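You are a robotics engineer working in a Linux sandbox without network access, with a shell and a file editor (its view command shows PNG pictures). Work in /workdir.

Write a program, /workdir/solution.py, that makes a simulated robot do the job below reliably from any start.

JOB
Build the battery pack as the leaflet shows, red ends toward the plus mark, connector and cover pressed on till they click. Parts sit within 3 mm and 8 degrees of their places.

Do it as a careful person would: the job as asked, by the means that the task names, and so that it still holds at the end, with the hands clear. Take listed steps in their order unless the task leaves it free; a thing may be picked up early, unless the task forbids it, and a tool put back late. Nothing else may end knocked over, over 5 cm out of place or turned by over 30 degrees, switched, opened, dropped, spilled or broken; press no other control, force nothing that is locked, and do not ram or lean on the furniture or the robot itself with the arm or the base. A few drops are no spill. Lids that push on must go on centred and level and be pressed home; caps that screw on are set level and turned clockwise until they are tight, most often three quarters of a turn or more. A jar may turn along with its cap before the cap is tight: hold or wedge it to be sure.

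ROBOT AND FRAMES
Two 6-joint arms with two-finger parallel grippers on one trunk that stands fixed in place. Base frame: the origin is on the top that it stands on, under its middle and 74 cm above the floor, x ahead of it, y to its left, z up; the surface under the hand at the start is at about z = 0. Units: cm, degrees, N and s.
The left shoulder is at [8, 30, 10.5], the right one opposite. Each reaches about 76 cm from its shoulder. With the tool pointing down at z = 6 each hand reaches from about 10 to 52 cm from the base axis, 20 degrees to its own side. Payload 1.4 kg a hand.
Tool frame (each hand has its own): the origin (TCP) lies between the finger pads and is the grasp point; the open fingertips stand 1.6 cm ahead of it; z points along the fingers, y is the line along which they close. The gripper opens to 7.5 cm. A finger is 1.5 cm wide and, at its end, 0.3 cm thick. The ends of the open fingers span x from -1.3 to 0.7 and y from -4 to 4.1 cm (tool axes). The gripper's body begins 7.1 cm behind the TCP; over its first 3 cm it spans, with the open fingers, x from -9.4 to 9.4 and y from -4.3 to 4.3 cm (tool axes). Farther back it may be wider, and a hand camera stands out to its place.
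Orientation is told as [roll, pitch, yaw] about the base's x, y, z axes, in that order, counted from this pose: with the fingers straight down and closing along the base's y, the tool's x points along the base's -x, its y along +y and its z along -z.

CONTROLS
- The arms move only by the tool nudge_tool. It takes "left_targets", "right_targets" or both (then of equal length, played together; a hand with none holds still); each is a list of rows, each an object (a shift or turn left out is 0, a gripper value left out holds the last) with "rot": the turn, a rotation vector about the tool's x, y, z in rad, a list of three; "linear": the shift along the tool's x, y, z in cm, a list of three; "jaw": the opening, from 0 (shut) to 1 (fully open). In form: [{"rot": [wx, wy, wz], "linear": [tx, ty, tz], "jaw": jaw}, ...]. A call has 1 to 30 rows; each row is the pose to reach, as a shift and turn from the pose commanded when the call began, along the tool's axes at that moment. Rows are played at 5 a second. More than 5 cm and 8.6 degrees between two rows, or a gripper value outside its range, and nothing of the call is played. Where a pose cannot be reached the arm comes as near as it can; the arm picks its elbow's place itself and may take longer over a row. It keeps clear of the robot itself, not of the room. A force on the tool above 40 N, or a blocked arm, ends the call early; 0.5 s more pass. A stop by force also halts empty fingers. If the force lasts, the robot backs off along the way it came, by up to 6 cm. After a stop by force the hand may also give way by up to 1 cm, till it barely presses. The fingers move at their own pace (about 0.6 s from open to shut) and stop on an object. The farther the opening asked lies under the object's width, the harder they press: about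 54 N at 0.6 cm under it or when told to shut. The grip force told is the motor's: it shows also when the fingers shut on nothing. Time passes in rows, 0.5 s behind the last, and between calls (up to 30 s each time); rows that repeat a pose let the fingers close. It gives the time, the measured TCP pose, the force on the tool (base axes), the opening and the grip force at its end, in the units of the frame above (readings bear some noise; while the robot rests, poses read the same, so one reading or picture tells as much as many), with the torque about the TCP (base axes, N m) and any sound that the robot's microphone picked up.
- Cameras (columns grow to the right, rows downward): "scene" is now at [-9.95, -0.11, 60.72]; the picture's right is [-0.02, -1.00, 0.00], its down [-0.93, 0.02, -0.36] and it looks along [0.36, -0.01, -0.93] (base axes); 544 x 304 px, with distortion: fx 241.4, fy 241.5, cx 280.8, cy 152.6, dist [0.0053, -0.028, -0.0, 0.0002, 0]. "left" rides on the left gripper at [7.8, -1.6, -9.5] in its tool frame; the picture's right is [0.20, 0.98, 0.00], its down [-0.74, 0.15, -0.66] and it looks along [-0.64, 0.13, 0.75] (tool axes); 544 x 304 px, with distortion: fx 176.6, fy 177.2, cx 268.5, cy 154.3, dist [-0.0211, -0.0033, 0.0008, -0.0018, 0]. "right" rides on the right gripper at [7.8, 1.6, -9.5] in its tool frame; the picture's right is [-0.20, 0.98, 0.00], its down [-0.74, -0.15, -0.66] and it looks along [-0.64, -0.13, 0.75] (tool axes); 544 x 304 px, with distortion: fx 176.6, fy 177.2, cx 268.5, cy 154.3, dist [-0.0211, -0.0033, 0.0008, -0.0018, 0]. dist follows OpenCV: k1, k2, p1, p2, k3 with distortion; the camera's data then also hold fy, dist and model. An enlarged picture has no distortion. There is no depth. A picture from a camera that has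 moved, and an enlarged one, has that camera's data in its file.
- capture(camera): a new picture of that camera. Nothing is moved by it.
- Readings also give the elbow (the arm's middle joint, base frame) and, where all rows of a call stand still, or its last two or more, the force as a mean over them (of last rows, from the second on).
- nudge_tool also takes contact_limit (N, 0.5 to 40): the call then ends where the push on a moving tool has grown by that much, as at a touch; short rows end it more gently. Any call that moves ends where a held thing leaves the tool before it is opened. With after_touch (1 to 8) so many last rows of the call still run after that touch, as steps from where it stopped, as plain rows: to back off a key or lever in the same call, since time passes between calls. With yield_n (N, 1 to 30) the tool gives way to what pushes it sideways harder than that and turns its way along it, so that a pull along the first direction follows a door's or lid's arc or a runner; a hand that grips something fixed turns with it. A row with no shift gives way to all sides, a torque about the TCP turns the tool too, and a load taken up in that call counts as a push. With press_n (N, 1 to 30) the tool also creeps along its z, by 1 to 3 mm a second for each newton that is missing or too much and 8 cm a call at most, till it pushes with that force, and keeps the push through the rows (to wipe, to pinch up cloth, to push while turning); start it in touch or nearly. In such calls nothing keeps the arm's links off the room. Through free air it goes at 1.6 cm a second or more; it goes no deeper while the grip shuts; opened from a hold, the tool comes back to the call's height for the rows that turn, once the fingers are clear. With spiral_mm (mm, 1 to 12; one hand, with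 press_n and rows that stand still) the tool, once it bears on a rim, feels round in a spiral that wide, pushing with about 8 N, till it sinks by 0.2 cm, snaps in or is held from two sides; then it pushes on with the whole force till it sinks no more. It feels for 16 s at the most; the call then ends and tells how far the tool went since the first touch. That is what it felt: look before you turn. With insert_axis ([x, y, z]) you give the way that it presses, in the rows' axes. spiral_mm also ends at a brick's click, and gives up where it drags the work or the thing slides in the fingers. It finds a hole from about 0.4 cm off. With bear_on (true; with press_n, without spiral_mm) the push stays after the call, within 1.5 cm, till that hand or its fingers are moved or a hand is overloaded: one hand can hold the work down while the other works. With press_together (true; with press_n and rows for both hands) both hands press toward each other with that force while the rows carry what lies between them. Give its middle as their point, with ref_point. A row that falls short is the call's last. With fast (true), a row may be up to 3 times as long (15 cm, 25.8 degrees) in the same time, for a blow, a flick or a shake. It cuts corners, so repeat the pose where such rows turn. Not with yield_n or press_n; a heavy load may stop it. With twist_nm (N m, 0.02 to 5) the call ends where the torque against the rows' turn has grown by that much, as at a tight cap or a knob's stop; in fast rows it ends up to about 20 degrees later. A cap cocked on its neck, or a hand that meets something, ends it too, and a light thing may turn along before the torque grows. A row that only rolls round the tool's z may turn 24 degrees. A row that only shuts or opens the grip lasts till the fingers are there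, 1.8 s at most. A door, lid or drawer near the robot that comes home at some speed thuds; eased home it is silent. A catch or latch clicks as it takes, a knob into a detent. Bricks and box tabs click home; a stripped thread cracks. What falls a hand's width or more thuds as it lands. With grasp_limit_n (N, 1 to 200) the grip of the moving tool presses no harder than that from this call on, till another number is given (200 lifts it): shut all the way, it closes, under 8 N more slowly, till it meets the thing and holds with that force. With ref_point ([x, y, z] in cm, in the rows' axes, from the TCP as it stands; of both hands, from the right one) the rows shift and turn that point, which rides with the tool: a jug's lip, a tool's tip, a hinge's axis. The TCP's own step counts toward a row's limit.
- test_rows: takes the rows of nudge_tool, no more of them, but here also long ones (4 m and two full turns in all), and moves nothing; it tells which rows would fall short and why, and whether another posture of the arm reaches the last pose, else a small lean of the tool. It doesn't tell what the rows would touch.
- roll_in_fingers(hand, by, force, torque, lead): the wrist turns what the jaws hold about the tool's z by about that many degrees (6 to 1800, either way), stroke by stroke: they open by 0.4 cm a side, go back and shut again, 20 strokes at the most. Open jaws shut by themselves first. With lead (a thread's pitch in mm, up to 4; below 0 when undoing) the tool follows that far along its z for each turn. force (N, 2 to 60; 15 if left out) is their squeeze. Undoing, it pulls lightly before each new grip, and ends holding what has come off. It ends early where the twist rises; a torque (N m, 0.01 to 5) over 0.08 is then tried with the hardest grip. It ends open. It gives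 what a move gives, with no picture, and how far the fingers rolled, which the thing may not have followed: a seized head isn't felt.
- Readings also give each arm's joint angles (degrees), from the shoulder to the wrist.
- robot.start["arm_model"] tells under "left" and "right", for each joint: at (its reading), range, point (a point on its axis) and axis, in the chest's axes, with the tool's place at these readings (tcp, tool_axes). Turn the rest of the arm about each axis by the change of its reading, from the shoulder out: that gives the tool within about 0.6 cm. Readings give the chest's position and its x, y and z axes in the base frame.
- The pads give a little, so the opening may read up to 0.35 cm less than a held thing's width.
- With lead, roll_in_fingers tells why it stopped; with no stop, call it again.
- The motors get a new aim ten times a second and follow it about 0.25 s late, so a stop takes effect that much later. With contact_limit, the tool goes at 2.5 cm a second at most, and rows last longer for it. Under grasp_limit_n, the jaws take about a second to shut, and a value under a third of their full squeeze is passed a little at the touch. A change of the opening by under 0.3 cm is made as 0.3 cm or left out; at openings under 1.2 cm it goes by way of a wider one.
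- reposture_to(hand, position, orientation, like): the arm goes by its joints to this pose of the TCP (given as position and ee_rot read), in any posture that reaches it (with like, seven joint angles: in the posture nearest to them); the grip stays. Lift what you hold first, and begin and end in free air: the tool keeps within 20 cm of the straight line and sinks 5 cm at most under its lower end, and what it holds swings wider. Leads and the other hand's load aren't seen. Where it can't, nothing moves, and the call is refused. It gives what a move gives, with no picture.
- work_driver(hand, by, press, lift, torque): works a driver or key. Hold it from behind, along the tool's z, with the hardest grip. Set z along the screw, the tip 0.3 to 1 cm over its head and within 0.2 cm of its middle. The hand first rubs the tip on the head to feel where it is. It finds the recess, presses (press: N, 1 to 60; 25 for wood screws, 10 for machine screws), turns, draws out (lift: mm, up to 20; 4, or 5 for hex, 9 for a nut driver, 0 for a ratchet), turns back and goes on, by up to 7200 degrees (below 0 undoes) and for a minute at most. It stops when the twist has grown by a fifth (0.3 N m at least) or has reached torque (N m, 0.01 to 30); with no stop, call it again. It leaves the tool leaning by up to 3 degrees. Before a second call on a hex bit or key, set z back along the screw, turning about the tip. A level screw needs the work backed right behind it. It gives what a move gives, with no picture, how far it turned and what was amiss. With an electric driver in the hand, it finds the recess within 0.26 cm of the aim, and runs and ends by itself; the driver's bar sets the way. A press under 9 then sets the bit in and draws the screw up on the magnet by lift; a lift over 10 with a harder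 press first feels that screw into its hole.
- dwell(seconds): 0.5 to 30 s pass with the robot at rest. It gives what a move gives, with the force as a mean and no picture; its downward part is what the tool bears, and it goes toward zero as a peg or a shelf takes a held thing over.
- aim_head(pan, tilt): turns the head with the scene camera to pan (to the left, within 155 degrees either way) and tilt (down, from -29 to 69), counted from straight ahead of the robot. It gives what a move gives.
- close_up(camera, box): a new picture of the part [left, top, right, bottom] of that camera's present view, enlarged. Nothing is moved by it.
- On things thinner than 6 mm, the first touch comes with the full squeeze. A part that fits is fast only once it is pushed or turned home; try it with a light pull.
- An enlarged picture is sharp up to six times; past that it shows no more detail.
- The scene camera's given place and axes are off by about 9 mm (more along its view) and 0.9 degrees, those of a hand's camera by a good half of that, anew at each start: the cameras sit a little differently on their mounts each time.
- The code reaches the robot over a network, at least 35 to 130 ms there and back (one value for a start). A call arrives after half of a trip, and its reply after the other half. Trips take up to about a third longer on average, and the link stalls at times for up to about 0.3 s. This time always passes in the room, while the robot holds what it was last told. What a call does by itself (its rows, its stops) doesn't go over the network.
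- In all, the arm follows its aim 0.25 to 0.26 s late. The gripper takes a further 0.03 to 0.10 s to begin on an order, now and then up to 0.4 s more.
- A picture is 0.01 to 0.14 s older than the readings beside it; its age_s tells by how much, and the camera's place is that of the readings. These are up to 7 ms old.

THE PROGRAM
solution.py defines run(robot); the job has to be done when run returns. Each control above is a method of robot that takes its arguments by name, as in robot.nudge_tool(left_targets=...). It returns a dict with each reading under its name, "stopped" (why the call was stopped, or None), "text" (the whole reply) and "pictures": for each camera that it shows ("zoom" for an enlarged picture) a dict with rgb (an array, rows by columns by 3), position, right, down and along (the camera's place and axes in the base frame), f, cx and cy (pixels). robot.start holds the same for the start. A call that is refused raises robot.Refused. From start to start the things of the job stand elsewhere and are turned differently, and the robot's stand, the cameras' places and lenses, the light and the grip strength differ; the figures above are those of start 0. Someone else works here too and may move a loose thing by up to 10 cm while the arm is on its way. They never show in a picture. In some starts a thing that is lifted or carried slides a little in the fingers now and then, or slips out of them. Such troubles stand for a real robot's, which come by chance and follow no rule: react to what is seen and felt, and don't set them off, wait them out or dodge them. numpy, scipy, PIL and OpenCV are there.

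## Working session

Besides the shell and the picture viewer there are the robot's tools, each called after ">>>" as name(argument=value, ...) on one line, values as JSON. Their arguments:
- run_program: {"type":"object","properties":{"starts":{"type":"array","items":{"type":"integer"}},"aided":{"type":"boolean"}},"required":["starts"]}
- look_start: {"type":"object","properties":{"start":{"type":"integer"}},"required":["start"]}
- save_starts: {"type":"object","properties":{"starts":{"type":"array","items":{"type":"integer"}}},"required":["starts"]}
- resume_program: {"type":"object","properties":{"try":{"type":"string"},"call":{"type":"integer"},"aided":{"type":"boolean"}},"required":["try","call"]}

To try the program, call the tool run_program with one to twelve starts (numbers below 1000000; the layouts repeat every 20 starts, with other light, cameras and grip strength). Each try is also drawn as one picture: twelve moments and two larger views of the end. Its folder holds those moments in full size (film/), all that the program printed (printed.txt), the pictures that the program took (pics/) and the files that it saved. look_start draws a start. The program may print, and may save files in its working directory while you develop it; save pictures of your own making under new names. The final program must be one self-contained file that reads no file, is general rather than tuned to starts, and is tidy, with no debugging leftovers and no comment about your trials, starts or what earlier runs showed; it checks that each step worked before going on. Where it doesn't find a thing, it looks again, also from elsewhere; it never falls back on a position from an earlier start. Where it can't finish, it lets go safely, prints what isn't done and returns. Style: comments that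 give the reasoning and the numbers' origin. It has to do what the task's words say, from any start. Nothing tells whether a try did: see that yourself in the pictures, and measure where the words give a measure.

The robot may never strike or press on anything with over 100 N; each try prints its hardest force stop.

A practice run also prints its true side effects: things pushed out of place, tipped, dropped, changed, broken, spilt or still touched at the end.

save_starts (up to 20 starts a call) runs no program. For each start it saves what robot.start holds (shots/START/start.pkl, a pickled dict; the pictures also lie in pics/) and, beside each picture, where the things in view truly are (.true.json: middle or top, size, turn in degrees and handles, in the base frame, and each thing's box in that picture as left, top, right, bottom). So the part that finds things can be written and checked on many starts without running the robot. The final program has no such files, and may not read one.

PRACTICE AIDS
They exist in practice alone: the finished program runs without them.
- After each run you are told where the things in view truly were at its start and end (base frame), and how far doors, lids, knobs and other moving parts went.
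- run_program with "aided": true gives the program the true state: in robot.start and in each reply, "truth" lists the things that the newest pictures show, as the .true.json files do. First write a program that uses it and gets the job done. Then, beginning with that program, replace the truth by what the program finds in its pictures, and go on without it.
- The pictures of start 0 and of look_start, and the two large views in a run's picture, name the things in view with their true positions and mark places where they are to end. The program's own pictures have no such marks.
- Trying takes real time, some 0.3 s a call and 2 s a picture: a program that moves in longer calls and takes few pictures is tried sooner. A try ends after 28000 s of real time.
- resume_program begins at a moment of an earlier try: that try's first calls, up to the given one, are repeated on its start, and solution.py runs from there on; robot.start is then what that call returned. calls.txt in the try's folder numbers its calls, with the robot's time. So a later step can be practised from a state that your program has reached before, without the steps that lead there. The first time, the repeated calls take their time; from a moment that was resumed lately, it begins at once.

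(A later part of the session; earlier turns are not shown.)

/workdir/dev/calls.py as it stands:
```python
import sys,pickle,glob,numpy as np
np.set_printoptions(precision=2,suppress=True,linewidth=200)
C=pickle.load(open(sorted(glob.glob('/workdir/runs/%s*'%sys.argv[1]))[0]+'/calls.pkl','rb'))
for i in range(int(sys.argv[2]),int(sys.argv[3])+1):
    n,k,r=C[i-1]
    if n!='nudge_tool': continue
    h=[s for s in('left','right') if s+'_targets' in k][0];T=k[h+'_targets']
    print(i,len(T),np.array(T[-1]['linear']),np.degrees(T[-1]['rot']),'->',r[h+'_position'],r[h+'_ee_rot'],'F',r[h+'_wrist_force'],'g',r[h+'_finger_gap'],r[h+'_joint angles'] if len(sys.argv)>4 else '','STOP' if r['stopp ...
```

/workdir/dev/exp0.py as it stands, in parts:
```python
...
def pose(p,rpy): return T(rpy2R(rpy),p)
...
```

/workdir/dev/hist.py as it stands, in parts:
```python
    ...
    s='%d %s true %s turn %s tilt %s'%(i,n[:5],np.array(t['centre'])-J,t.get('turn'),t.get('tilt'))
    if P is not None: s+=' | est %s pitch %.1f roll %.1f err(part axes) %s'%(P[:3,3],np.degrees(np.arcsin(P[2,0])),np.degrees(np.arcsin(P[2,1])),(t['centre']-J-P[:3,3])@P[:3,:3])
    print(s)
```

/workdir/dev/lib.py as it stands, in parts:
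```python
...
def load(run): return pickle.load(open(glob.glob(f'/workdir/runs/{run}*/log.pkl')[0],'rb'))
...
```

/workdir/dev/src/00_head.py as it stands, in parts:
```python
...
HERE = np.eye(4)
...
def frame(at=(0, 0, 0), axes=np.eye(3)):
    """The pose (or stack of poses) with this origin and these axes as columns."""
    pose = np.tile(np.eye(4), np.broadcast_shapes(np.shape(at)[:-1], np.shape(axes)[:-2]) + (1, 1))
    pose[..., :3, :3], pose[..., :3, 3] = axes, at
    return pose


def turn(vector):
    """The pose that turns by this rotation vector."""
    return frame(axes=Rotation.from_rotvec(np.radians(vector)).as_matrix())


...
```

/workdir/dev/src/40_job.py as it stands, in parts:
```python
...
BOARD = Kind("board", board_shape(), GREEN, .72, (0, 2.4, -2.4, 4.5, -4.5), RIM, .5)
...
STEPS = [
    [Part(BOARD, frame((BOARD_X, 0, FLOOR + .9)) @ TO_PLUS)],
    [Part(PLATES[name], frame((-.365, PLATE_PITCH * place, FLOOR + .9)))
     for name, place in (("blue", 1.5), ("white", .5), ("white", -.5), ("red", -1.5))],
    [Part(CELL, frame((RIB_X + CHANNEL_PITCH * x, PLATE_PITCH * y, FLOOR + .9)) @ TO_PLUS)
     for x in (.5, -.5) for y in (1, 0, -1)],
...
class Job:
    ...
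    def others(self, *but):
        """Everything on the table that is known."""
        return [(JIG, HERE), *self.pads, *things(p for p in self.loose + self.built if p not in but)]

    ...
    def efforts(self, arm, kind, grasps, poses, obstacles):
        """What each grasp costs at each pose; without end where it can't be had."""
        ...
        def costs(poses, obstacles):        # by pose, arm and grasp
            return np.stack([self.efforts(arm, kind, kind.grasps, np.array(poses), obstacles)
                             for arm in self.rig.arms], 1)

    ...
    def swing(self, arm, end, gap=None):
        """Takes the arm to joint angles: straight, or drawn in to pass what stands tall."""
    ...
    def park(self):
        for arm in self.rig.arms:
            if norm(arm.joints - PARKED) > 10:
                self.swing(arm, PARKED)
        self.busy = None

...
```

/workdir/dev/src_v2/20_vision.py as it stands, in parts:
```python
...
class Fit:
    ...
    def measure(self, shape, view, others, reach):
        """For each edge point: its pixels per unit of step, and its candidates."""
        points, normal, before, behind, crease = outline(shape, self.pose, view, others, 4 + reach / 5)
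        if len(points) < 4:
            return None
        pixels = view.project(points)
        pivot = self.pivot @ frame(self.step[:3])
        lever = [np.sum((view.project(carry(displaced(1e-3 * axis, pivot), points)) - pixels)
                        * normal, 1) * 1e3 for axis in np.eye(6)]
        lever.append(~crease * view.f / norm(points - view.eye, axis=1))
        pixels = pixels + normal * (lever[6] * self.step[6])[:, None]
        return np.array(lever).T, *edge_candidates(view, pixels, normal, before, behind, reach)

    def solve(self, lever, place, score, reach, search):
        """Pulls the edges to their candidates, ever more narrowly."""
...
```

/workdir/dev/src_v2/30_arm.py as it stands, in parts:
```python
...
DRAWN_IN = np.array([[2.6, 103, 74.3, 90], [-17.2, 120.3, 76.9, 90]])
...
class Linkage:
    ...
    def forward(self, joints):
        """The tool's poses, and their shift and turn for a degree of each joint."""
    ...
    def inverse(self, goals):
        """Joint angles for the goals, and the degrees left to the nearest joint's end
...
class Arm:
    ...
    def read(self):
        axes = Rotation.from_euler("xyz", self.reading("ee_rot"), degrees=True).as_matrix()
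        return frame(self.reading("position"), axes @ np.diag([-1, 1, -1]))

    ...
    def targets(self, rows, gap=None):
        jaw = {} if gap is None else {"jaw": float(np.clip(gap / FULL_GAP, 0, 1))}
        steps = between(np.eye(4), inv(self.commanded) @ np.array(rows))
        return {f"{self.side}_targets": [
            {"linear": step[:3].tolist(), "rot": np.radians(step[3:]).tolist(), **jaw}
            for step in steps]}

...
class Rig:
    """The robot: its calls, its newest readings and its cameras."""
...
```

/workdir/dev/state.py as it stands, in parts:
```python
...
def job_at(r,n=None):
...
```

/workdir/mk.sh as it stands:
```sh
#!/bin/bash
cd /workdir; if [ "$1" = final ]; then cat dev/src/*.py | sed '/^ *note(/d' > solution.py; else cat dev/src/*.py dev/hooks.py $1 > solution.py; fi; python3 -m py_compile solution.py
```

```bash
cd /workdir; python3 dev/tr.py 038 | cut -c1-210; grep -h felt runs/038*/notes.txt | awk '{print $3}' | sort -n | awk '{a[NR]=$1} END{print NR,a[1],a[3],a[int(NR*.1)],a[int(NR/2)],a[int(NR*.9)],a[NR-2],a[NR]}'; grep -v anchor runs/038_start46/notes.txt | grep "board\|sighted" | head -12 | cut -c1-250
```

```text
== 038_start40 ['end t=773']
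 57 l board   mv0.3 q0.63,0.55 snd1.3 held[-0.8 -0.1 +0.0 +1.0]>[-0.2 -0.1 +0.4 +1.0] qj0.72 x3 left0.54,-0.28 end[+0.0 +0.1 +0.0]t0 seen z0.01 
110 l blue pl mv0.1 q0.86,0.71 snd1.3 held[+0.1 +0.3 -0.0 +2.0]>[+0.0 -0.0 +0.5 +1.0] qj0.66 x2 left-0.19 end[-0.1 -0.1 +0.0]t0 seen z0.01 
180 r white p mv0.1 q0.7,0.84 snd0.19 held[+0.3 +0.2 -0.2 +2.0]>[-0.0 -0.1 -0.1 +2.0] qj0.81 x5 left0.8,1.,1.03,0.19 end[+0.0 +0.1 +0.0]t0 seen z0.1 
461 l cell    mv0.1 q0.51,0.83 snd0.13 held[+0.1 -0.0 -0.0 +0.0]>[+0.1 -0.0 -0.0 +0.0] qj x0 left end[-12.3 +2.5 +0.6]t0 seen z 
== 038_start41 ['end t=721']
437 l connect mv0.1 q0.94,0.79 snd held[-0.3 -0.1 +0.0 +0.0]>[-0.3 -0.1 +0.0 +0.0] qj x0 left end[+25.2 +11.3 +0.0]t0 seen z 
== 038_start42 ['end t=713']
418 r connect mv0.1 q0.9,0.70 snd-0.02 held[-0.1 +0.3 +0.0 +0.0]>[-0.1 +0.3 +0.0 +0.0] qj x0 left end[+33.4 -12.5 +0.0]t0 seen z 
== 038_start43 ['end t=644']
== 038_start45 ['end t=640']
473 l cover   mv0.1 q1.0,0.95 snd held[+0.3 +0.0 +0.1 +0.0]>[+0.3 -0.1 -0.0 +0.0] qj0.92 x2 left0.26 end[+0.0 +0.0 +0.2]t0 seen z0.12 
== 038_start46 ['end t=543']
 64 r board   mv4.1 q0.7 snd held[]>[] qj x0 left end[+2.1 -26.6 -1.2]t0 seen z ['TROUBLE the board has been moved']
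107 r board   mv2.6 q0.61 snd held[]>[] qj x0 left end[+2.1 -26.6 -1.2]t0 seen z ['TROUBLE the board has been moved']
131 r board   mv3.9 q0.76 snd held[]>[] qj x0 left end[+2.1 -26.6 -1.2]t0 seen z ['TROUBLE the board has been moved']
156 r board   mv7.0 q0.67 snd held[]>[] qj x0 left end[+2.1 -26.6 -1.2]t0 seen z ['TROUBLE the board has been moved']
181 r board   mv6.2 q0.75 snd held[]>[] qj x0 left end[+2.1 -26.6 -1.2]t0 seen z ['TROUBLE the board has been moved']
224 r board   mv2.8 q0.59 snd held[]>[] qj x0 left end[+2.1 -26.6 -1.2]t0 seen z ['TROUBLE the board has been moved']
248 r board   mv7.7 q0.72 snd held[]>[] qj x0 left end[+2.1 -26.6 -1.2]t0 seen z ['TROUBLE the board has been moved']
273 r board   mv6.4 q0.76 snd held[]>[] qj x0 left end[+2.1 -26.6 -1.2]t0 seen z ['TROUBLE the board has been moved']
298 r board   mv6.9 q0.74 snd held[]>[] qj x0 left end[+2.1 -26.6 -1.2]t0 seen z ['TROUBLE the board has been moved']
323 r board   mv3.6 q0.73 snd held[]>[] qj x0 left end[+2.1 -26.6 -1.2]t0 seen z ['TROUBLE the board has been moved']
== 038_start48 ['end t=655']
442 r connect mv0.2 q0.92,0.80 snd held[-0.0 +0.1 +0.0 +1.0]>[+0.3 -0.1 -0.2 +1.0] qj0.54 x2 left0.35 end[+0.0 -0.0 +0.1]t0 seen z0.17 
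482 r cover   mv0.0 q0.99,0.96 snd held[-0.2 -0.1 +0.1 +0.0]>[-0.2 -0.1 +0.1 +0.0] qj x0 left end[+31.9 +2.8 +0.0]t0 seen z 
== 038_start52 ['end t=839']
400 r cell    mv0.2 q0.59,0.44 snd held[+0.4 +0.2 +0.1 +0.0]>[+0.9 -0.1 +0.5 -2.0] qj0.60 x22 left1.26,1.27,1.3,1.23,1.28,1.25,1.24,1.28,1.27,1.28,1.23,1.21 end[-2.2 +0.0 +0.0]t0 seen z ["TROUBLE the cell doesn
== 038_start55 ['end t=650']
== 038_start56 ['end t=652']
 94 r blue pl mv0.1 q0.7,0.52 snd0.03 held[-0.1 +0.1 -0.0 +1.0]>[-0.3 -0.0 +0.0 +1.0] qj0.26 x3 left0. end[+0.1 +0.0 +0.0]t0 seen z0.12 
== 038_start57 ['end t=640']
== 038_start59 ['end t=687']
412 r cell    mv0.2 q0.57,0.56 snd0.38 held[-0.1 +0.2 -0.2 +0.0]>[+0.3 +0.0 +0.2 +0.0] qj0.68 x2 left0.52 end[+0.1 -0.1 +0.0]t0 seen z0.12 
484 l cover   mv0.1 q0.89,0.72 snd held[+0.1 +0.0 +0.2 +1.0]>[+0.1 -0.1 -0.3 +0.0] qj0.96 x2 left0.47 end[+10.5 +22.8 -2.0]t1 seen z0.52 ["TROUBLE the cover doesn't sit in its seat"]
121 -0.2 -0.11 -0.07 -0.01 0.06 0.16 0.26
[15]    identify board []
[64]    identify board [(0.24, 7.1, -29.8), (0.13, 1.6, -25.2)]
[64] plan right board [  7.05 -29.83   0.9 ] grasp [2.92 0.   1.8 ] [-0.14  0.   -0.99] seat [2.4 0.  2.1]
[64] pick right board t=116
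[68]    identify board [(0.43, 4.6, -26.7)]
[68]    sighted [np.float64(0.7), np.float64(0.7)] [  -2.42    3.12   -0.     -0.27    0.2  -169.67]
[68] TROUBLE the board has been moved
[82]    identify board []
[89]    identify board [(0.0, 9.4, -32.8), (0.18, 3.3, -26.4), (0.19, 6.5, -28.7)]
[95]    identify board []
[101]    identify board [(0.01, -10.5, 42.6)]
[107]    identify board [(0.43, 3.5, -24.2), (0.02, -14.0, 43.5), (0.03, -13.6, 44.9), (0.03, -15.0, 38.2)]
```

```bash
cd /workdir; awk -F'[][]' '$2>=15 && $2<=125' runs/038_start40/notes.txt | grep -v "identify\|miss\|gap" | cut -c1-150 | head -60;  python3 dev/hist.py 038_start40 protection 60 80 | sed 's/turn None//; s/(part axes)//' | cut -c1-140 | awk '{k=$3 $4 $5 $6 $7; if (k!=p || /est/) print; p=k}'
```

```text
[15]    fit0 find_jig jig q0.73 n1471 [-0.05  0.11 -0.25 -0.01 -0.01  1.32 -0.01]
[15] survey base [-27.86   1.28   0.  ] 3 2 [('cover', 10.2, 11.1), ('cell', -12.3, 13.3), ('cell', -13.0, -2.8), ('cell', -12.4, 17.8), ('cell', -12.
[15] meet_jig left t=26
[18]    fit63 calibrate fingers q0.80 n163 [ 0.08  0.97  0.86  0.14  0.59 -0.2   0.01]
[20]    fit64 calibrate fingers q0.70 n195 [-0.02  0.    0.04 -0.06 -0.21  0.26  0.01]
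[23]    fit65 meet_jig jig q0.46 n998 [-0.47  0.35  0.67 -1.52 -0.84  0.14  0.01]
[23]    fit66 anchor jig q0.66 n705 [-0.01  0.03  0.04 -0.05  0.08 -0.06  0.01]
[25]    fit68 anchor jig q0.71 n1004 [ 0.45  0.27  0.09 -0.92 -0.2   0.19 -0.  ]
[27]    fit70 anchor jig q0.70 n751 [-0.22  0.04  0.21 -0.25  0.31 -0.33  0.01]
[30]    fit72 anchor jig q0.69 n930 [ 0.12  0.23 -0.18  0.1   0.22  0.07  0.  ]
[34]    fit74 anchor jig q0.63 n862 [-0.17 -0.09 -0.08 -0.01  0.07 -0.19  0.01]
[34]    touch 0.04
[36] meet_jig right t=63
[40]    fit76 calibrate fingers q0.84 n193 [ 0.12 -0.51 -0.47 -0.72  0.26  0.39  0.  ]
[42]    fit77 calibrate fingers q0.57 n186 [-0.04 -0.05  0.   -0.02 -0.23 -0.33 -0.02]
[45]    fit78 meet_jig jig q0.55 n1049 [-0.34 -0.25  0.28 -0.24 -0.84  0.43  0.01]
[45]    fit79 anchor jig q0.76 n871 [-0.07 -0.02 -0.   -0.03 -0.2   0.01 -0.01]
[47]    fit81 anchor jig q0.75 n962 [ 0.5  -0.35  0.08  0.32 -0.18 -0.06 -0.  ]
[49]    fit83 anchor jig q0.70 n1228 [ 0.01  0.05  0.15  0.15  0.69 -0.09  0.01]
[51]    fit85 anchor jig q0.81 n1068 [ 0.2  -0.07  0.04  0.22  0.39 -0.04  0.  ]
[55]    fit87 anchor jig q0.78 n1074 [-0.02  0.04 -0.07  0.14 -0.05  0.02  0.01]
[55]    touch 0.01
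[57] plan left board [-27.75 -16.03   0.9 ] grasp [-0.52  0.    1.8 ] [ 0.14 -0.   -0.99] seat [2.4 0.  2.1]
[57] pick left board t=102
[62]    sighted [np.float64(0.63), np.float64(0.63)] [   0.38   -1.18    0.     -0.15   -0.82 -179.3 ]
[66]    ! nudge_tool left hand out of reach, approached as far as the arm can: row 5 (row 5: the arm would meet the robot's body; short by 0.3 cm and 
[67]    sound 1.3
[76]    load q0.55 [-0.24  0.07  0.   -0.   -0.   -0.07]
[77] place left board t=129
[79]    fit92 anchor jig q0.77 n896 [ 0.08 -0.08 -0.05 -0.17  0.17  0.07  0.01]
[79]    load q0.53 [-0.01  0.01  0.   -0.    0.01 -0.05]
[83]    fit95 anchor jig q0.82 n901 [-0.06 -0.01 -0.12  0.2   0.04 -0.04  0.01]
[83]    load q0.44 [-0.02  0.    0.   -0.   -0.    0.  ]
[88] left [ 0.14  0.16  0.54  0.25 -0.71  0.29] 0 0
[90]    fit98 anchor jig q0.81 n932 [ 0.03  0.02  0.04 -0.01 -0.02  0.02  0.01]
[90]    load q0.34 [-0.13  0.    0.   -0.01 -0.01  0.02]
[99] left [ 0.   -0.13 -0.28 -0.4   0.15  0.2 ] 0 0
[103]    fit101 anchor jig q0.72 n1474 [-0.12 -0.09  0.04 -0.06 -0.19 -0.1   0.01]
[103]    fit103 looks_seated board q0.55 n163 [-0.09  0.    0.01 -0.02 -0.42  0.04  0.02]
[103] seated board [ 0.    0.09  0.01 -0.42  0.02  0.04] 0.55
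[109]    felt 0.04
[110] plan left blue plate [-12.39 -16.79   1.4 ] grasp [0.07 0.   1.88] [ 0.14  0.   -0.99] seat [-0.36 10.65  2.1 ]
[110] pick left blue plate t=168
[112]    sighted [np.float64(0.86), np.float64(0.87)] [-0.1  -0.59  0.   -0.01  0.33 -0.29]
[116]    ! nudge_tool left hand out of reach, approached as far as the arm can: row 4 (row 4: the arm would meet the robot's body; short by 0.4 cm and
[117]    sound 1.3
60 nudge true [-27.65 -16.30   0.90]  tilt 0
75 nudge true [-27.35 -16.40   0.90]  tilt 1
76 close true [-27.35 -16.40   0.90]  tilt 1 | est [-27.38 -17.20   0.90] pitch 0.4 roll -0.0 err [-0.79 -0.13  0.01]
77 nudge true [-27.35 -16.50   5.80]  tilt 1 | est [-27.20 -17.23   5.80] pitch 0.7 roll -0.1 err [-0.69 -0.30  0.01]
78 nudge true [ 2.05  0.50  6.10]  tilt 1 | est [ 2.14  0.19  5.56] pitch -0.1 roll -0.8 err [-0.31 -0.10  0.54]
79 close true [ 2.05  0.50  6.10]  tilt 1 | est [ 2.14  0.19  5.56] pitch -0.1 roll -0.8 err [-0.31 -0.10  0.54]
80 nudge true [ 2.15  0.50  4.40]  tilt 1 | est [ 2.17  0.28  3.92] pitch 0.1 roll -0.3 err [-0.22 -0.02  0.48]
```

```bash
cd /workdir; grep "! " runs/038_start40/notes.txt | cut -c1-420 | head -4; python3 dev/calls.py 038_start40 62 76 j | cut -c1-200;  python3 dev/calls.py 038_start40 112 122 j | cut -c1-200; grep -c "out of reach" runs/038*/notes.txt runs/037*/notes.txt | grep -v ":0"
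```

```text
[66]    ! nudge_tool left hand out of reach, approached as far as the arm can: row 5 (row 5: the arm would meet the robot's body; short by 0.3 cm and 0.0 degrees)
[116]    ! nudge_tool left hand out of reach, approached as far as the arm can: row 4 (row 4: the arm would meet the robot's body; short by 0.4 cm and 0.0 degrees)
[552]    ! nudge_tool heard: snap
[593]    ! nudge_tool heard: snap
63 5 [-0.77  4.73  0.13] [-0.33 -0.26 -0.66] -> [0.24, -17.78, 8.28] [0.9, -10.7, -104.5] F [-1.0, 1.4, -0.1] g 2.65 [97.4, 55.5, 0.0, 31.6, 82.2, 89.6, -6.9] 
64 6 [ 0.52 -0.03  3.4 ] [-0.   -0.01  0.  ] -> [0.17, -17.99, 4.53] [0.9, -10.2, -104.5] F [-0.5, -2.3, 0.4] g 2.65 [97.4, 53.8, 0.0, 43.5, 72.5, 89.6, -6.9] 
65 2 [ 0.    0.05 -0.1 ] [ 0.09 -0.3  -0.13] -> [0.22, -17.95, 4.56] [0.7, -10.4, -104.3] F [-0.2, -2.4, 0.5] g 2.65 [97.3, 53.2, 0.0, 44.4, 71.9, 89.4, -6.9] 
66 8 [ 0.55 -0.03  2.84] [ 0.  0. -0.] -> [0.19, -17.9, 3.67] [0.5, -10.9, -104.3] F [-1.8, -1.9, 2.1] g 2.63 [97.3, 52.1, 0.0, 48.6, 68.5, 89.2, -7.0] 
68 2 [-0.04  0.09  0.15] [-0.18  0.19 -0.05] -> [0.16, -17.89, 3.69] [0.5, -10.8, -104.4] F [0.5, 2.1, 0.0] g 2.63 [97.3, 52.1, 0.0, 48.4, 68.6, 89.1, -7.0] 
69 2 [-0.04  0.07  0.15] [-0.18  0.12 -0.05] -> [0.15, -17.89, 3.69] [0.6, -10.7, -104.4] F [0.4, 2.7, -0.1] g 2.63 [97.3, 52.3, 0.0, 48.1, 68.9, 89.3, -6.9] 
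70 2 [-0.04  0.08  0.15] [-0.11  0.05 -0.05] -> [0.15, -17.89, 3.69] [0.6, -10.7, -104.4] F [-0.8, 2.8, 0.3] g 2.63 [97.3, 52.3, 0.0, 48.1, 68.9, 89.3, -6.9] 
71 2 [-0.04  0.08  0.15] [-0.11  0.05 -0.05] -> [0.15, -17.89, 3.69] [0.6, -10.7, -104.4] F [0.9, 3.3, -0.6] g 2.63 [97.3, 52.4, 0.0, 48.0, 68.9, 89.3, -6.9] 
72 2 [-0.04  0.08  0.15] [-0.11  0.05 -0.05] -> [0.15, -17.89, 3.69] [0.6, -10.7, -104.4] F [0.0, 2.1, 0.1] g 2.63 [97.3, 52.4, 0.0, 48.0, 68.9, 89.3, -6.9] 
73 2 [-0.05  0.08  0.11] [-0.11  0.05 -0.05] -> [0.15, -17.89, 3.69] [0.6, -10.7, -104.4] F [-0.3, 3.7, 0.1] g 2.63 [97.3, 52.4, 0.0, 48.0, 68.9, 89.3, -6.9] 
74 2 [-0.07  0.08  0.01] [-0.09  0.04 -0.06] -> [0.15, -17.89, 3.69] [0.6, -10.7, -104.4] F [1.0, 1.3, 0.3] g 2.63 [97.3, 52.4, 0.0, 48.0, 68.9, 89.3, -6.9] 
75 2 [0. 0. 0.] [ 0.  0. -0.] -> [0.23, -18.01, 3.66] [0.7, -10.7, -104.2] F [-0.5, 0.4, 0.0] g 0.4 [97.3, 52.6, 0.0, 47.7, 69.0, 89.4, -6.8] 
113 8 [0.08 4.49 0.1 ] [-0.15 -0.33  0.27] -> [14.93, -18.36, 8.17] [2.2, 8.8, 177.1] F [0.0, 2.7, -1.0] g 2.61 [87.5, 49.5, 0.0, 46.0, 81.5, 98.5, -95.8] 
114 5 [-0.44 -0.01  2.97] [-0.  0. -0.] -> [14.83, -18.58, 5.2] [2.2, 8.8, 177.1] F [0.7, 1.0, 0.8] g 2.61 [87.6, 49.4, 0.0, 52.8, 74.7, 98.5, -95.7] 
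115 2 [-0.07 -0.04  0.13] [ 0.25 -0.21  0.16] -> [14.79, -18.51, 5.1] [1.8, 8.4, 176.9] F [0.4, 2.1, 0.2] g 2.61 [87.5, 49.5, 0.0, 52.8, 75.0, 98.2, -95.9] 
116 8 [-0.43 -0.08  2.96] [-0.  0.  0.] -> [14.73, -18.49, 4.07] [1.8, 8.4, 176.8] F [0.3, -0.2, 0.2] g 2.61 [87.6, 49.4, 0.0, 55.3, 72.6, 98.2, -95.9] 
118 2 [-0.03  0.05  0.14] [-0.    0.08  0.03] -> [14.75, -18.49, 4.09] [1.8, 8.4, 176.9] F [0.8, 0.3, -0.2] g 2.61 [87.6, 49.4, 0.0, 55.2, 72.7, 98.2, -95.9] 
119 2 [-0.01  0.04  0.13] [-0.    0.08  0.03] -> [14.78, -18.55, 4.09] [2.0, 8.5, 176.9] F [0.7, 0.2, 1.1] g 2.61 [87.6, 49.5, 0.0, 55.2, 72.5, 98.2, -95.9] 
120 2 [-0.04 -0.    0.13] [0.14 0.01 0.03] -> [14.78, -18.55, 4.09] [2.0, 8.5, 176.9] F [-0.2, -0.2, -0.1] g 2.61 [87.6, 49.5, 0.0, 55.2, 72.5, 98.2, -95.9] 
121 2 [-0.04 -0.    0.13] [0.14 0.01 0.03] -> [14.78, -18.55, 4.08] [2.0, 8.5, 176.9] F [-1.2, 0.6, 0.8] g 2.61 [87.6, 49.5, 0.0, 55.2, 72.5, 98.2, -95.9] 
122 2 [-0.03 -0.    0.12] [0.14 0.01 0.03] -> [14.77, -18.54, 4.08] [2.0, 8.5, 176.9] F [-0.1, 0.5, 0.3] g 2.61 [87.6, 49.5, 0.0, 55.2, 72.5, 98.2, -95.9] 
runs/038_start40/notes.txt:2
```

```bash
cd /workdir; cat > /tmp/x.py <<'E'
def run(robot):
    rig=Rig(robot);job=Job(robot);rig=job.rig;rig.base=HERE
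    job.park();arm=rig.arms[0];job.swing(arm,np.r_[60,DRAWN_IN[0],0]);out=[]
    for x in (-4,0,5,10,15,20,25):
      for y in (-28,-18,-10):
        for yaw in (-90,-135,180,-45):
            P=[frame((x,y,z))@turn(yaw*Z)@turn(180*Y) for z in (14,10,8,6,5,4,3,2,1)]
            j,room=arm.linkage.inverse(np.array(P))
            if room.min()<1: continue
            via=arm.linkage.forward(np.linspace(arm.joints,j[0],6)[1:-1])[0]
            r=robot.test_rows(**arm.targets([*via,*P]))
            out.append((x,y,yaw,j,r))
    pickle.dump(out,open('t.pkl','wb'))
E
./mk.sh /tmp/x.py
```

```text
(no output)
```

>>> run_program(starts=[40], aided=true)

```text
start 40: the program ran to its end; ended at 14 s after 4 calls; force stops 0; side effects: none; picture: runs/039_start40/film.png
truly, at the start (base frame, cm): battery cell middle [15.9, 22.5, 1.5], turned 90.0 degrees; battery cell middle [15.9, 17.9, 1.5], turned 90.0 degrees; battery cell middle [15.9, 13.3, 1.5], turned 90.0 degrees; battery cell middle [15.9, 8.7, 1.5], turned 90.0 degrees; battery cell middle [15.9, 4.1, 1.5], turned 90.0 degrees; battery cell middle [15.4, -2.8, 1.4], turned 92.0 degrees; blue contact plate middle [15.9, -16.9, 1.4], turned -90.0 degrees; white contact plate middle [15.9, -6.5, 1.4], turned -90.0 degrees; white contact plate middle [15.9, -22.1, 1.4], turned -90.0 degrees; red contact plate middle [15.9, -11.7, 1.4], turned -90.0 degrees; protection board middle [0.6, -16.3, 0.9], turned 78.0 degrees; battery connector middle [36.0, -4.7, 0.8], turned -18.0 degrees; battery cover middle [38.2, 11.1, 0.6], turned -87.0 degrees; lid hinge middle [28.9, 36.0, 1.4], turned 0.0 degrees; lid hinge middle [28.9, 41.0, 1.4], turned 0.0 degrees; flat battery middle [37.4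, 46.0, 1.3], turned -90.0 degrees
truly, at the end (base frame, cm): battery cell middle [15.9, 22.5, 1.5], turned 90.0 degrees; battery cell middle [15.9, 17.9, 1.5], turned 90.0 degrees; battery cell middle [15.9, 13.3, 1.5], turned 90.0 degrees; battery cell middle [15.9, 8.7, 1.5], turned 90.0 degrees; battery cell middle [15.9, 4.1, 1.5], turned 90.0 degrees; battery cell middle [15.4, -2.8, 1.4], turned 92.0 degrees; blue contact plate middle [15.9, -16.9, 1.4], turned -90.0 degrees; white contact plate middle [15.9, -6.5, 1.4], turned -90.0 degrees; white contact plate middle [15.9, -22.1, 1.4], turned -90.0 degrees; red contact plate middle [15.9, -11.7, 1.4], turned -90.0 degrees; protection board middle [0.6, -16.3, 0.9], turned 78.0 degrees; battery connector middle [36.0, -4.7, 0.8], turned -18.0 degrees; battery cover middle [38.2, 11.1, 0.6], turned -87.0 degrees; coin cell middle [21.4, 33.0, 1.0], turned -90.0 degrees; lid hinge middle [28.9, 36.0, 1.4], turned 0.0 degrees; port board middle [21.4, 38.5, 1.3], turned -90.0 degrees
```

```bash
cd /workdir; python3 - <<'E'
import pickle,re,numpy as np
o=pickle.load(open('runs/039_start40/t.pkl','rb'))
print({k:v for k,v in o[0][4].items() if k!='truth'});print(o[-1][4]['text'])
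for x,y,yaw,j,r in o:
    t=r['text'];m=re.findall(r'row (\d+)',t)
    print(x,y,yaw,j[-2].round(0)[:3],m[:1],'body' in t,end=' || ' if yaw!=-45 else '\n')
E
```

```text
{'stopped': None, 'text': 'every row is in reach', 'every row is in reach': '', 'pictures': {}}
every row is in reach
10 -10 180 [91. 31. 88.] [] False || 
```

```bash
cd /workdir; cat > /tmp/x.py <<'E'
def run(robot):
    rig=Rig(robot);job=Job(robot);rig=job.rig;rig.base=HERE
    job.park();arm=rig.arms[0];job.swing(arm,np.r_[60,DRAWN_IN[0],0]);out=[]
    for j1 in (60,70,75,80,85,90,95,100,110,120):
      for r in (30,38,44,48,52):
        for roll in (0,-95):
            b=np.radians(-j1);zs=(7,6,5,4,3,2,1)
            P=[frame((6+r*np.cos(b),30+r*np.sin(b),z))@turn(-j1*Z)@turn(172*Y)@turn(roll*Z) for z in zs]
            j,room=arm.linkage.inverse(np.array(P))
            if room.min()<0: out.append((j1,r,roll,j,None));continue
            via=arm.linkage.forward(np.linspace(arm.joints,j[0],6)[1:-1])[0]
            rr=robot.test_rows(**arm.targets([*via,*P]))
            out.append((j1,r,roll,j,rr['text']))
    pickle.dump(out,open('t.pkl','wb'))
E
./mk.sh /tmp/x.py
```

```text
(no output)
```

>>> run_program(starts=[40], aided=true)

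```text
start 40: the program ran to its end; ended at 20 s after 93 calls; force stops 0; side effects: none; picture: runs/040_start40/film.png
truly, at the start (base frame, cm): battery cell middle [15.9, 22.5, 1.5], turned 90.0 degrees; battery cell middle [15.9, 17.9, 1.5], turned 90.0 degrees; battery cell middle [15.9, 13.3, 1.5], turned 90.0 degrees; battery cell middle [15.9, 8.7, 1.5], turned 90.0 degrees; battery cell middle [15.9, 4.1, 1.5], turned 90.0 degrees; battery cell middle [15.4, -2.8, 1.4], turned 92.0 degrees; blue contact plate middle [15.9, -16.9, 1.4], turned -90.0 degrees; white contact plate middle [15.9, -6.5, 1.4], turned -90.0 degrees; white contact plate middle [15.9, -22.1, 1.4], turned -90.0 degrees; red contact plate middle [15.9, -11.7, 1.4], turned -90.0 degrees; protection board middle [0.6, -16.3, 0.9], turned 78.0 degrees; battery connector middle [36.0, -4.7, 0.8], turned -18.0 degrees; battery cover middle [38.2, 11.1, 0.6], turned -87.0 degrees; lid hinge middle [28.9, 36.0, 1.4], turned 0.0 degrees; lid hinge middle [28.9, 41.0, 1.4], turned 0.0 degrees; flat battery middle [37.4, 46.0, 1.3], turned -90.0 degrees
truly, at the end (base frame, cm): battery cell middle [15.9, 22.5, 1.5], turned 90.0 degrees; battery cell middle [15.9, 17.9, 1.5], turned 90.0 degrees; battery cell middle [15.9, 13.3, 1.5], turned 90.0 degrees; battery cell middle [15.9, 8.7, 1.5], turned 90.0 degrees; battery cell middle [15.9, 4.1, 1.5], turned 90.0 degrees; battery cell middle [15.4, -2.8, 1.4], turned 92.0 degrees; blue contact plate middle [15.9, -16.9, 1.4], turned -90.0 degrees; white contact plate middle [15.9, -6.5, 1.4], turned -90.0 degrees; white contact plate middle [15.9, -22.1, 1.4], turned -90.0 degrees; red contact plate middle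 [15.9, -11.7, 1.4], turned -90.0 degrees; protection board middle [0.6, -16.3, 0.9], turned 78.0 degrees; battery connector middle [36.0, -4.7, 0.8], turned -18.0 degrees; battery cover middle [38.2, 11.1, 0.6], turned -87.0 degrees; coin cell middle [21.4, 33.0, 1.0], turned -90.0 degrees; lid hinge middle [28.9, 36.0, 1.4], turned 0.0 degrees; port board middle [21.4, 38.5, 1.3], turned -90.0 degrees
```

```bash
cd /workdir; python3 - <<'E'
import pickle,re,numpy as np
o=pickle.load(open('runs/040_start40/t.pkl','rb'))
print([t for *_,t in o if t and 'body' in t][0])
last=None
for j1,r,roll,j,t in o:
    if j1!=last: print('\n',j1,end=': ');last=j1
    print('%d/%d'%(r,roll),'-' if t is None else 'ok' if 'every' in t else ','.join(re.findall(r'row (\d+)',t)[:1])+('B' if 'body' in t else '?'),end='  ')
E
```

```text
left hand would fall short: row 10, 11 (row 10: the arm would meet the robot's body; short by 1.2 cm and 0.0 degrees; no clear posture reaches the last pose from here; it does with the tool turned by [-3.0, 15.0, -2.0] degrees about the base axes)

 60: 30/0 ok  30/-95 ok  38/0 ok  38/-95 ok  44/0 ok  44/-95 ok  48/0 ok  48/-95 ok  52/0 -  52/-95 ok  
 70: 30/0 ok  30/-95 ok  38/0 ok  38/-95 ok  44/0 ok  44/-95 ok  48/0 ok  48/-95 ok  52/0 -  52/-95 ok  
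 75: 30/0 ok  30/-95 ok  38/0 ok  38/-95 ok  44/0 ok  44/-95 ok  48/0 ok  48/-95 ok  52/0 -  52/-95 ok  
 80: 30/0 ok  30/-95 ok  38/0 ok  38/-95 ok  44/0 ok  44/-95 ok  48/0 10B  48/-95 ok  52/0 -  52/-95 ok  
 85: 30/0 6B  30/-95 5B  38/0 ok  38/-95 ok  44/0 11B  44/-95 ok  48/0 5?  48/-95 6B  52/0 -  52/-95 10?  
 90: 30/0 5B  30/-95 5B  38/0 ok  38/-95 11B  44/0 ok  44/-95 10B  48/0 5?  48/-95 6B  52/0 -  52/-95 5B  
 95: 30/0 4B  30/-95 4B  38/0 10B  38/-95 4B  44/0 11B  44/-95 10B  48/0 5B  48/-95 6B  52/0 -  52/-95 5?  
 100: 30/0 4B  30/-95 4B  38/0 5B  38/-95 4B  44/0 5B  44/-95 ok  48/0 5B  48/-95 10B  52/0 -  52/-95 6?  
 110: 30/0 3B  30/-95 3B  38/0 3B  38/-95 3B  44/0 4B  44/-95 3B  48/0 5B  48/-95 3B  52/0 -  52/-95 5B  
 120: 30/0 3B  30/-95 3B  38/0 3B  38/-95 3B  44/0 4B  44/-95 3B  48/0 4B  48/-95 3B  52/0 -  52/-95 3B  
```

```bash
cd /workdir; grep -h "out of reach" runs/0[23]*/notes.txt | sed 's/.*arm can://' | cut -c1-130 | sed 's/[0-9.]\+/N/g' | sort | uniq -c | sort -rn | head; grep -l "out of reach" runs/0[23]*/notes.txt | tr '\n' ' '; cat dev/state.py; grep -h "plan .* board" runs/*start0/notes.txt runs/*start20/notes.txt runs/*start19/notes.txt runs/*start[35]9/notes.txt | cut -c1-110
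```

```text
      8  row N (row N: the arm would meet the robot's body; short by N cm and N degrees)
      3 [N] TROUBLE a pose is out of reach
      1 <run_path>NTrouble: a pose is out of reach
      1  row N (row N: joint N at its end (N is at the shoulder); short by N cm and N degrees)
      1     raise Trouble("a pose is out of reach")
runs/025_start0/notes.txt runs/025_start9/notes.txt runs/026_start0/notes.txt runs/028_start12/notes.txt runs/032_start0/notes.txt runs/032_start12/notes.txt runs/032_start13/notes.txt runs/038_start40/notes.txt "job_at(run, call): a Job restored offline"
exec(open('/workdir/dev/lib.py').read())
KINDS={k.name:k for k in (BOARD,CELL,CONNECTOR,COVER,*PLATES.values())};SEATS=[s for st in STEPS for s in st]
def job_at(r,n=None):
    S=pickle.load(open(rundir(r)+'/states.pkl','rb'));keys=sorted(k for k in S if k!='start');s=S[keys[0] if n is None else n]
    class R: start=S['start']
    j=Job(R());j.rig.readings.update(s['readings']);j.rig.base=s['base']
    for a,d in zip(j.rig.arms,s['arms']): a.__dict__.update(d)
    j.loose,j.built=([Part(KINDS[n],p) for n,p in s[k]] for k in('loose','built'));j.open=[SEATS[i] for i in s['open']]
    j.pads=[(Shape([Solid(c,PINK)]),p) for c,p in s['pads']];j.leaflets=[(Shape([Solid(c,WHITE)]),p) for c,p in s['leaflets']]
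    j.clearings=s.get('clearings');j.head_mount=s.get('head_mount')
    return j
[13] plan left board [-27.57 -16.43   0.9 ] grasp [ 1.67 -0.    1.79] [ 0.28 -0.   -0.96] seat [2.4 0.  2.1]
[24] plan left board [-27.57 -16.43   0.9 ] grasp [ 1.67 -0.    1.79] [ 0.28 -0.   -0.96] seat [2.4 0.  2.1]
[41] plan left board [-27.58 -16.31   0.9 ] grasp [-0.52  0.    1.8 ] [ 0.14 -0.   -0.99] seat [2.4 0.  2.1]
[58] plan left board [-27.46 -16.51   0.9 ] grasp [0.73 0.   1.79] [-0.28  0.   -0.96] seat [2.4 0.  2.1]
[40] plan left board [-31.18  -8.11   0.9 ] grasp [2.92 0.   1.8 ] [-0.14  0.   -0.99] seat [2.4 0.  2.1]
[42] plan left board [-31.43  -7.89   0.9 ] grasp [-2.92  0.    1.8 ] [ 0.14 -0.   -0.99] seat [2.4 0.  2.1]
[61] plan right board [-31.42  -7.89   0.9 ] grasp [-2.7   0.    1.78] [ 0.  0. -1.] seat [2.4 0.  2.1]
[59] plan left board [-31.44  -8.14   0.9 ] grasp [-2.92  0.    1.8 ] [ 0.14 -0.   -0.99] seat [2.4 0.  2.1]
[174] plan right board [-19.9    1.25   0.9 ] grasp [-0.3   0.    1.78] [ 0.  0. -1.] seat [2.4 0.  2.1]
[59] plan left board [-31.44  -8.08   0.9 ] grasp [2.92 0.   1.8 ] [-0.14  0.   -0.99] seat [2.4 0.  2.1]
```

```bash
cd /workdir; for r in 032_start0 032_start12 032_start13 028_start12; do echo $r; grep "out of reach\|plan " runs/$r/notes.txt | grep -B1 "out of reach" | cut -c1-200 | sed 's/hand out of reach, approached as far as the arm can//' | head -6; done; cat > /tmp/a.py <<'E'
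exec(open('/workdir/dev/state.py').read())
for r in ('038_start40','038_start59'):
    j=job_at(r);part=[p for p in j.loose if p.kind is BOARD][0];kind=BOARD
    for arm in j.rig.arms:
        c=j.efforts(arm,kind,kind.grasps,part.pose[None],j.others(part))[0]
        s=j.efforts(arm,kind,kind.grasps,np.array([STEPS[0][0].pose@t for t in kind.turns]),[]).min(0)
        J=arm.solve(part.pose@kind.grasps)[1]
        for g in np.argsort(c+s+kind.costs)[:3]: print(r,arm.side,g,'take %.1f seat %.1f own %.1f'%(c[g],s[g],kind.costs[g]),J[g].round(0))
        g=np.argmin(c+kind.costs);print('    best take',g,c[g].round(1),kind.costs[g].round(1),J[g].round(0))
E
OMP_NUM_THREADS=1 python3 /tmp/a.py
```

```text
032_start0
[41] plan left board [-27.58 -16.31   0.9 ] grasp [-0.52  0.    1.8 ] [ 0.14 -0.   -0.99] seat [2.4 0.  2.1]
[50]    ! nudge_tool left : row 6 (row 6: the arm would meet the robot's body; short by 0.3 cm and 0.0 degrees)
032_start12
[375] plan left connector [-24.97   2.01   0.8 ] grasp [ 0.43 -0.    1.8 ] [-0.14  0.   -0.99] seat [  0.   -12.35   2.  ]
[378]    ! nudge_tool left : row 1 (row 1: the arm would meet the robot's body; short by 0.3 cm and 0.0 degrees)
032_start13
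[1007] plan left cover [-22.08   1.96   0.84] grasp [-0.3   0.    1.35] [ 0.  0. -1.] seat [0.  0.  2.7]
[1154] TROUBLE a pose is out of reach
[1155] TROUBLE a pose is out of reach
    raise Trouble("a pose is out of reach")
<run_path>.Trouble: a pose is out of reach
028_start12
[463] plan left connector [-24.92   2.     0.8 ] grasp [-0.07  0.    1.8 ] [-0.14  0.   -0.99] seat [  0.   -12.35   2.  ]
[464]    ! nudge_tool left : row 27 (row 27: the arm would meet the robot's body; short by 0.6 cm and 1.0 degrees)Traceback (most recent call last):
  File "/tmp/a.py", line 3, in <module>
    j=job_at(r);part=[p for p in j.loose if p.kind is BOARD][0];kind=BOARD
  File "<string>", line 7, in job_at
  File "/workdir/dev/src/40_job.py", line 96, in __init__
    self.rig = Rig(robot)
               ~~~^^^^^^^
  File "/workdir/dev/src/30_arm.py", line 246, in __init__
    self.mishaps = Trouble, robot.Refused
                            ^^^^^^^^^^^^^
AttributeError: 'R' object has no attribute 'Refused'
```

```bash
cd /workdir; sed -i "s/class R: start=S\['start'\]/class R: start=S['start'];Refused=KeyError/" dev/state.py; OMP_NUM_THREADS=1 python3 /tmp/a.py; grep -h "body" runs/032_start12/notes.txt runs/028_start12/notes.txt | cut -c1-200; python3 dev/calls.py 032_start12 376 386 j | cut -c1-190;  python3 dev/calls.py 028_start12 464 466 j | cut -c1-190; grep "plan .* connector" runs/038_start52/notes.txt
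```

```text
038_start40 left 47 take 0.0 seat 0.0 own 0.3 [98. 49. 54. 66. 89. -7.]
038_start40 left 67 take 0.7 seat 0.0 own 2.3 [98. 46. 61. 55. 89. -7.]
038_start40 left 69 take 0.0 seat 0.0 own 4.2 [98. 36. 79. 38. 88. -7.]
    best take 47 0.0 0.3 [98. 49. 54. 66. 89. -7.]
038_start40 right 20 take 2.6 seat 0.0 own 1.3 [104. -17. 140.  49.  94.  26.]
038_start40 right 0 take 5.1 seat 0.0 own 0.0 [104. -14. 139.  54.  91.  26.]
038_start40 right 40 take 5.2 seat 0.0 own 3.3 [105. -20. 143.  43.  98.  26.]
    best take 20 2.6 1.3 [104. -17. 140.  49.  94.  26.]
038_start59 left 11 take 0.0 seat 0.0 own 0.8 [95. 36. 77. 64. 98. 63.]
038_start59 left 4 take 0.0 seat 0.0 own 1.3 [ 95.  35.  79.  60. 105.  62.]
038_start59 left 2 take 0.0 seat 1.3 own 0.3 [92. 39. 73. 66. 97. 60.]
    best take 2 0.0 0.3 [92. 39. 73. 66. 97. 60.]
038_start59 right 54 take 1.9 seat 0.0 own 0.5 [110. -13. 139.  53.  88. -35.]
038_start59 right 47 take 2.3 seat 0.0 own 0.3 [110. -16. 140.  49.  83. -35.]
038_start59 right 73 take 1.5 seat 0.0 own 1.8 [111. -10. 138.  57.  93. -34.]
    best take 54 1.9 0.5 [110. -13. 139.  53.  88. -35.]
[378]    ! nudge_tool left hand out of reach, approached as far as the arm can: row 1 (row 1: the arm would meet the robot's body; short by 0.3 cm and 0.0 degrees)
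[464]    ! nudge_tool left hand out of reach, approached as far as the arm can: row 27 (row 27: the arm would meet the robot's body; short by 0.6 cm and 1.0 degrees)
376 26 [ 44.76  10.56 -28.05] [ 36.04   9.02 148.08] -> [16.53, -52.02, 11.92] [0.3, -0.3, -64.6] F [-0.6, 0.2, 0.4] g 4.17 [-64.7, 3.2, 0.0, 102.6, 73.9, 89.7, -0.1] 
377 30 [ 50.82 -14.53   4.25] [ -7.99   8.5  113.01] -> [7.9, -0.04, 7.67] [-2.1, 9.6, -48.8] F [-0.6, 3.9, -0.6] g 3.38 [78.6, 21.7, 0.0, 91.9, 73.6, 83.4, 29.6] 
378 2 [ 1.5  -2.14  0.53] [-0.74  0.5   3.68] -> [5.54, -0.34, 7.49] [-2.3, 10.0, -51.8] F [0.6, -2.6, 0.3] g 3.38 [82.8, 22.3, 0.0, 91.7, 73.4, 82.9, 30.7] 
380 3 [ 0.2   3.96 -0.1 ] [ 0.15 -0.31  0.49] -> [8.32, 2.04, 7.36] [-2.3, 9.9, -52.4] F [0.8, -4.5, 0.0] g 3.38 [77.7, 18.5, 0.0, 97.3, 72.2, 83.7, 25.1] 
381 6 [-0.6   0.14  3.47] [-0.  0. -0.] -> [8.57, 1.97, 4.17] [-2.5, 9.4, -52.2] F [-0.6, 0.0, 0.3] g 3.38 [77.3, 20.1, 0.0, 102.5, 64.9, 83.7, 24.9] 
382 2 [ 0.1  -0.2   0.17] [-0.17  0.19  0.37] -> [8.43, 2.07, 3.89] [-2.4, 9.8, -52.4] F [-0.4, 0.1, -0.2] g 3.38 [77.5, 20.4, 0.0, 102.8, 64.7, 83.7, 24.9] 
383 2 [ 0.02 -0.17 -0.04] [-0.07 -0.09  0.2 ] -> [8.26, 2.07, 3.88] [-2.3, 9.8, -52.6] F [-1.1, 0.8, -0.9] g 3.38 [77.8, 20.5, 0.0, 102.8, 64.7, 83.7, 25.0] 
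384 2 [-0.05 -0.08 -0.07] [ 0.04 -0.1   0.01] -> [8.22, 2.05, 3.91] [-2.3, 9.8, -52.6] F [-0.5, 0.9, -0.8] g 3.38 [77.9, 20.4, 0.0, 102.7, 64.7, 83.7, 25.1] 
385 2 [-0.06 -0.05 -0.05] [ 0.04 -0.1   0.01] -> [8.27, 1.89, 3.92] [-2.4, 9.7, -52.6] F [0.3, 1.3, -0.6] g 3.38 [77.9, 20.6, 0.0, 102.3, 64.8, 83.7, 25.1] 
386 7 [-0.44  0.1   2.6 ] [-0. -0.  0.] -> [8.22, 1.66, 2.13] [-2.6, 9.3, -52.9] F [1.0, -1.5, 5.6] g 3.38 [78.1, 22.1, 0.0, 104.4, 60.8, 83.7, 25.0] 
464 29 [ 6.18 33.78  4.57] [-44.51  -8.25 134.77] -> [5.38, 1.23, 8.9] [-1.1, 7.4, -49.5] F [-0.7, 0.7, 0.0] g 2.47 [83.4, 16.5, 0.0, 95.6, 73.5, 84.9, 33.8] 
466 4 [-0.16  3.84 -0.13] [-0.18 -0.36  2.86] -> [8.34, 3.41, 8.87] [-1.3, 7.2, -52.5] F [-1.0, -0.3, 0.7] g 2.47 [78.2, 13.1, 0.0, 99.8, 73.0, 85.7, 25.6] 
[585] plan left connector [-25.05   2.04   0.8 ] grasp [ 0.43 -0.    1.8 ] [-0.14  0.   -0.99] seat [  0.   -12.35   2.  ]
```

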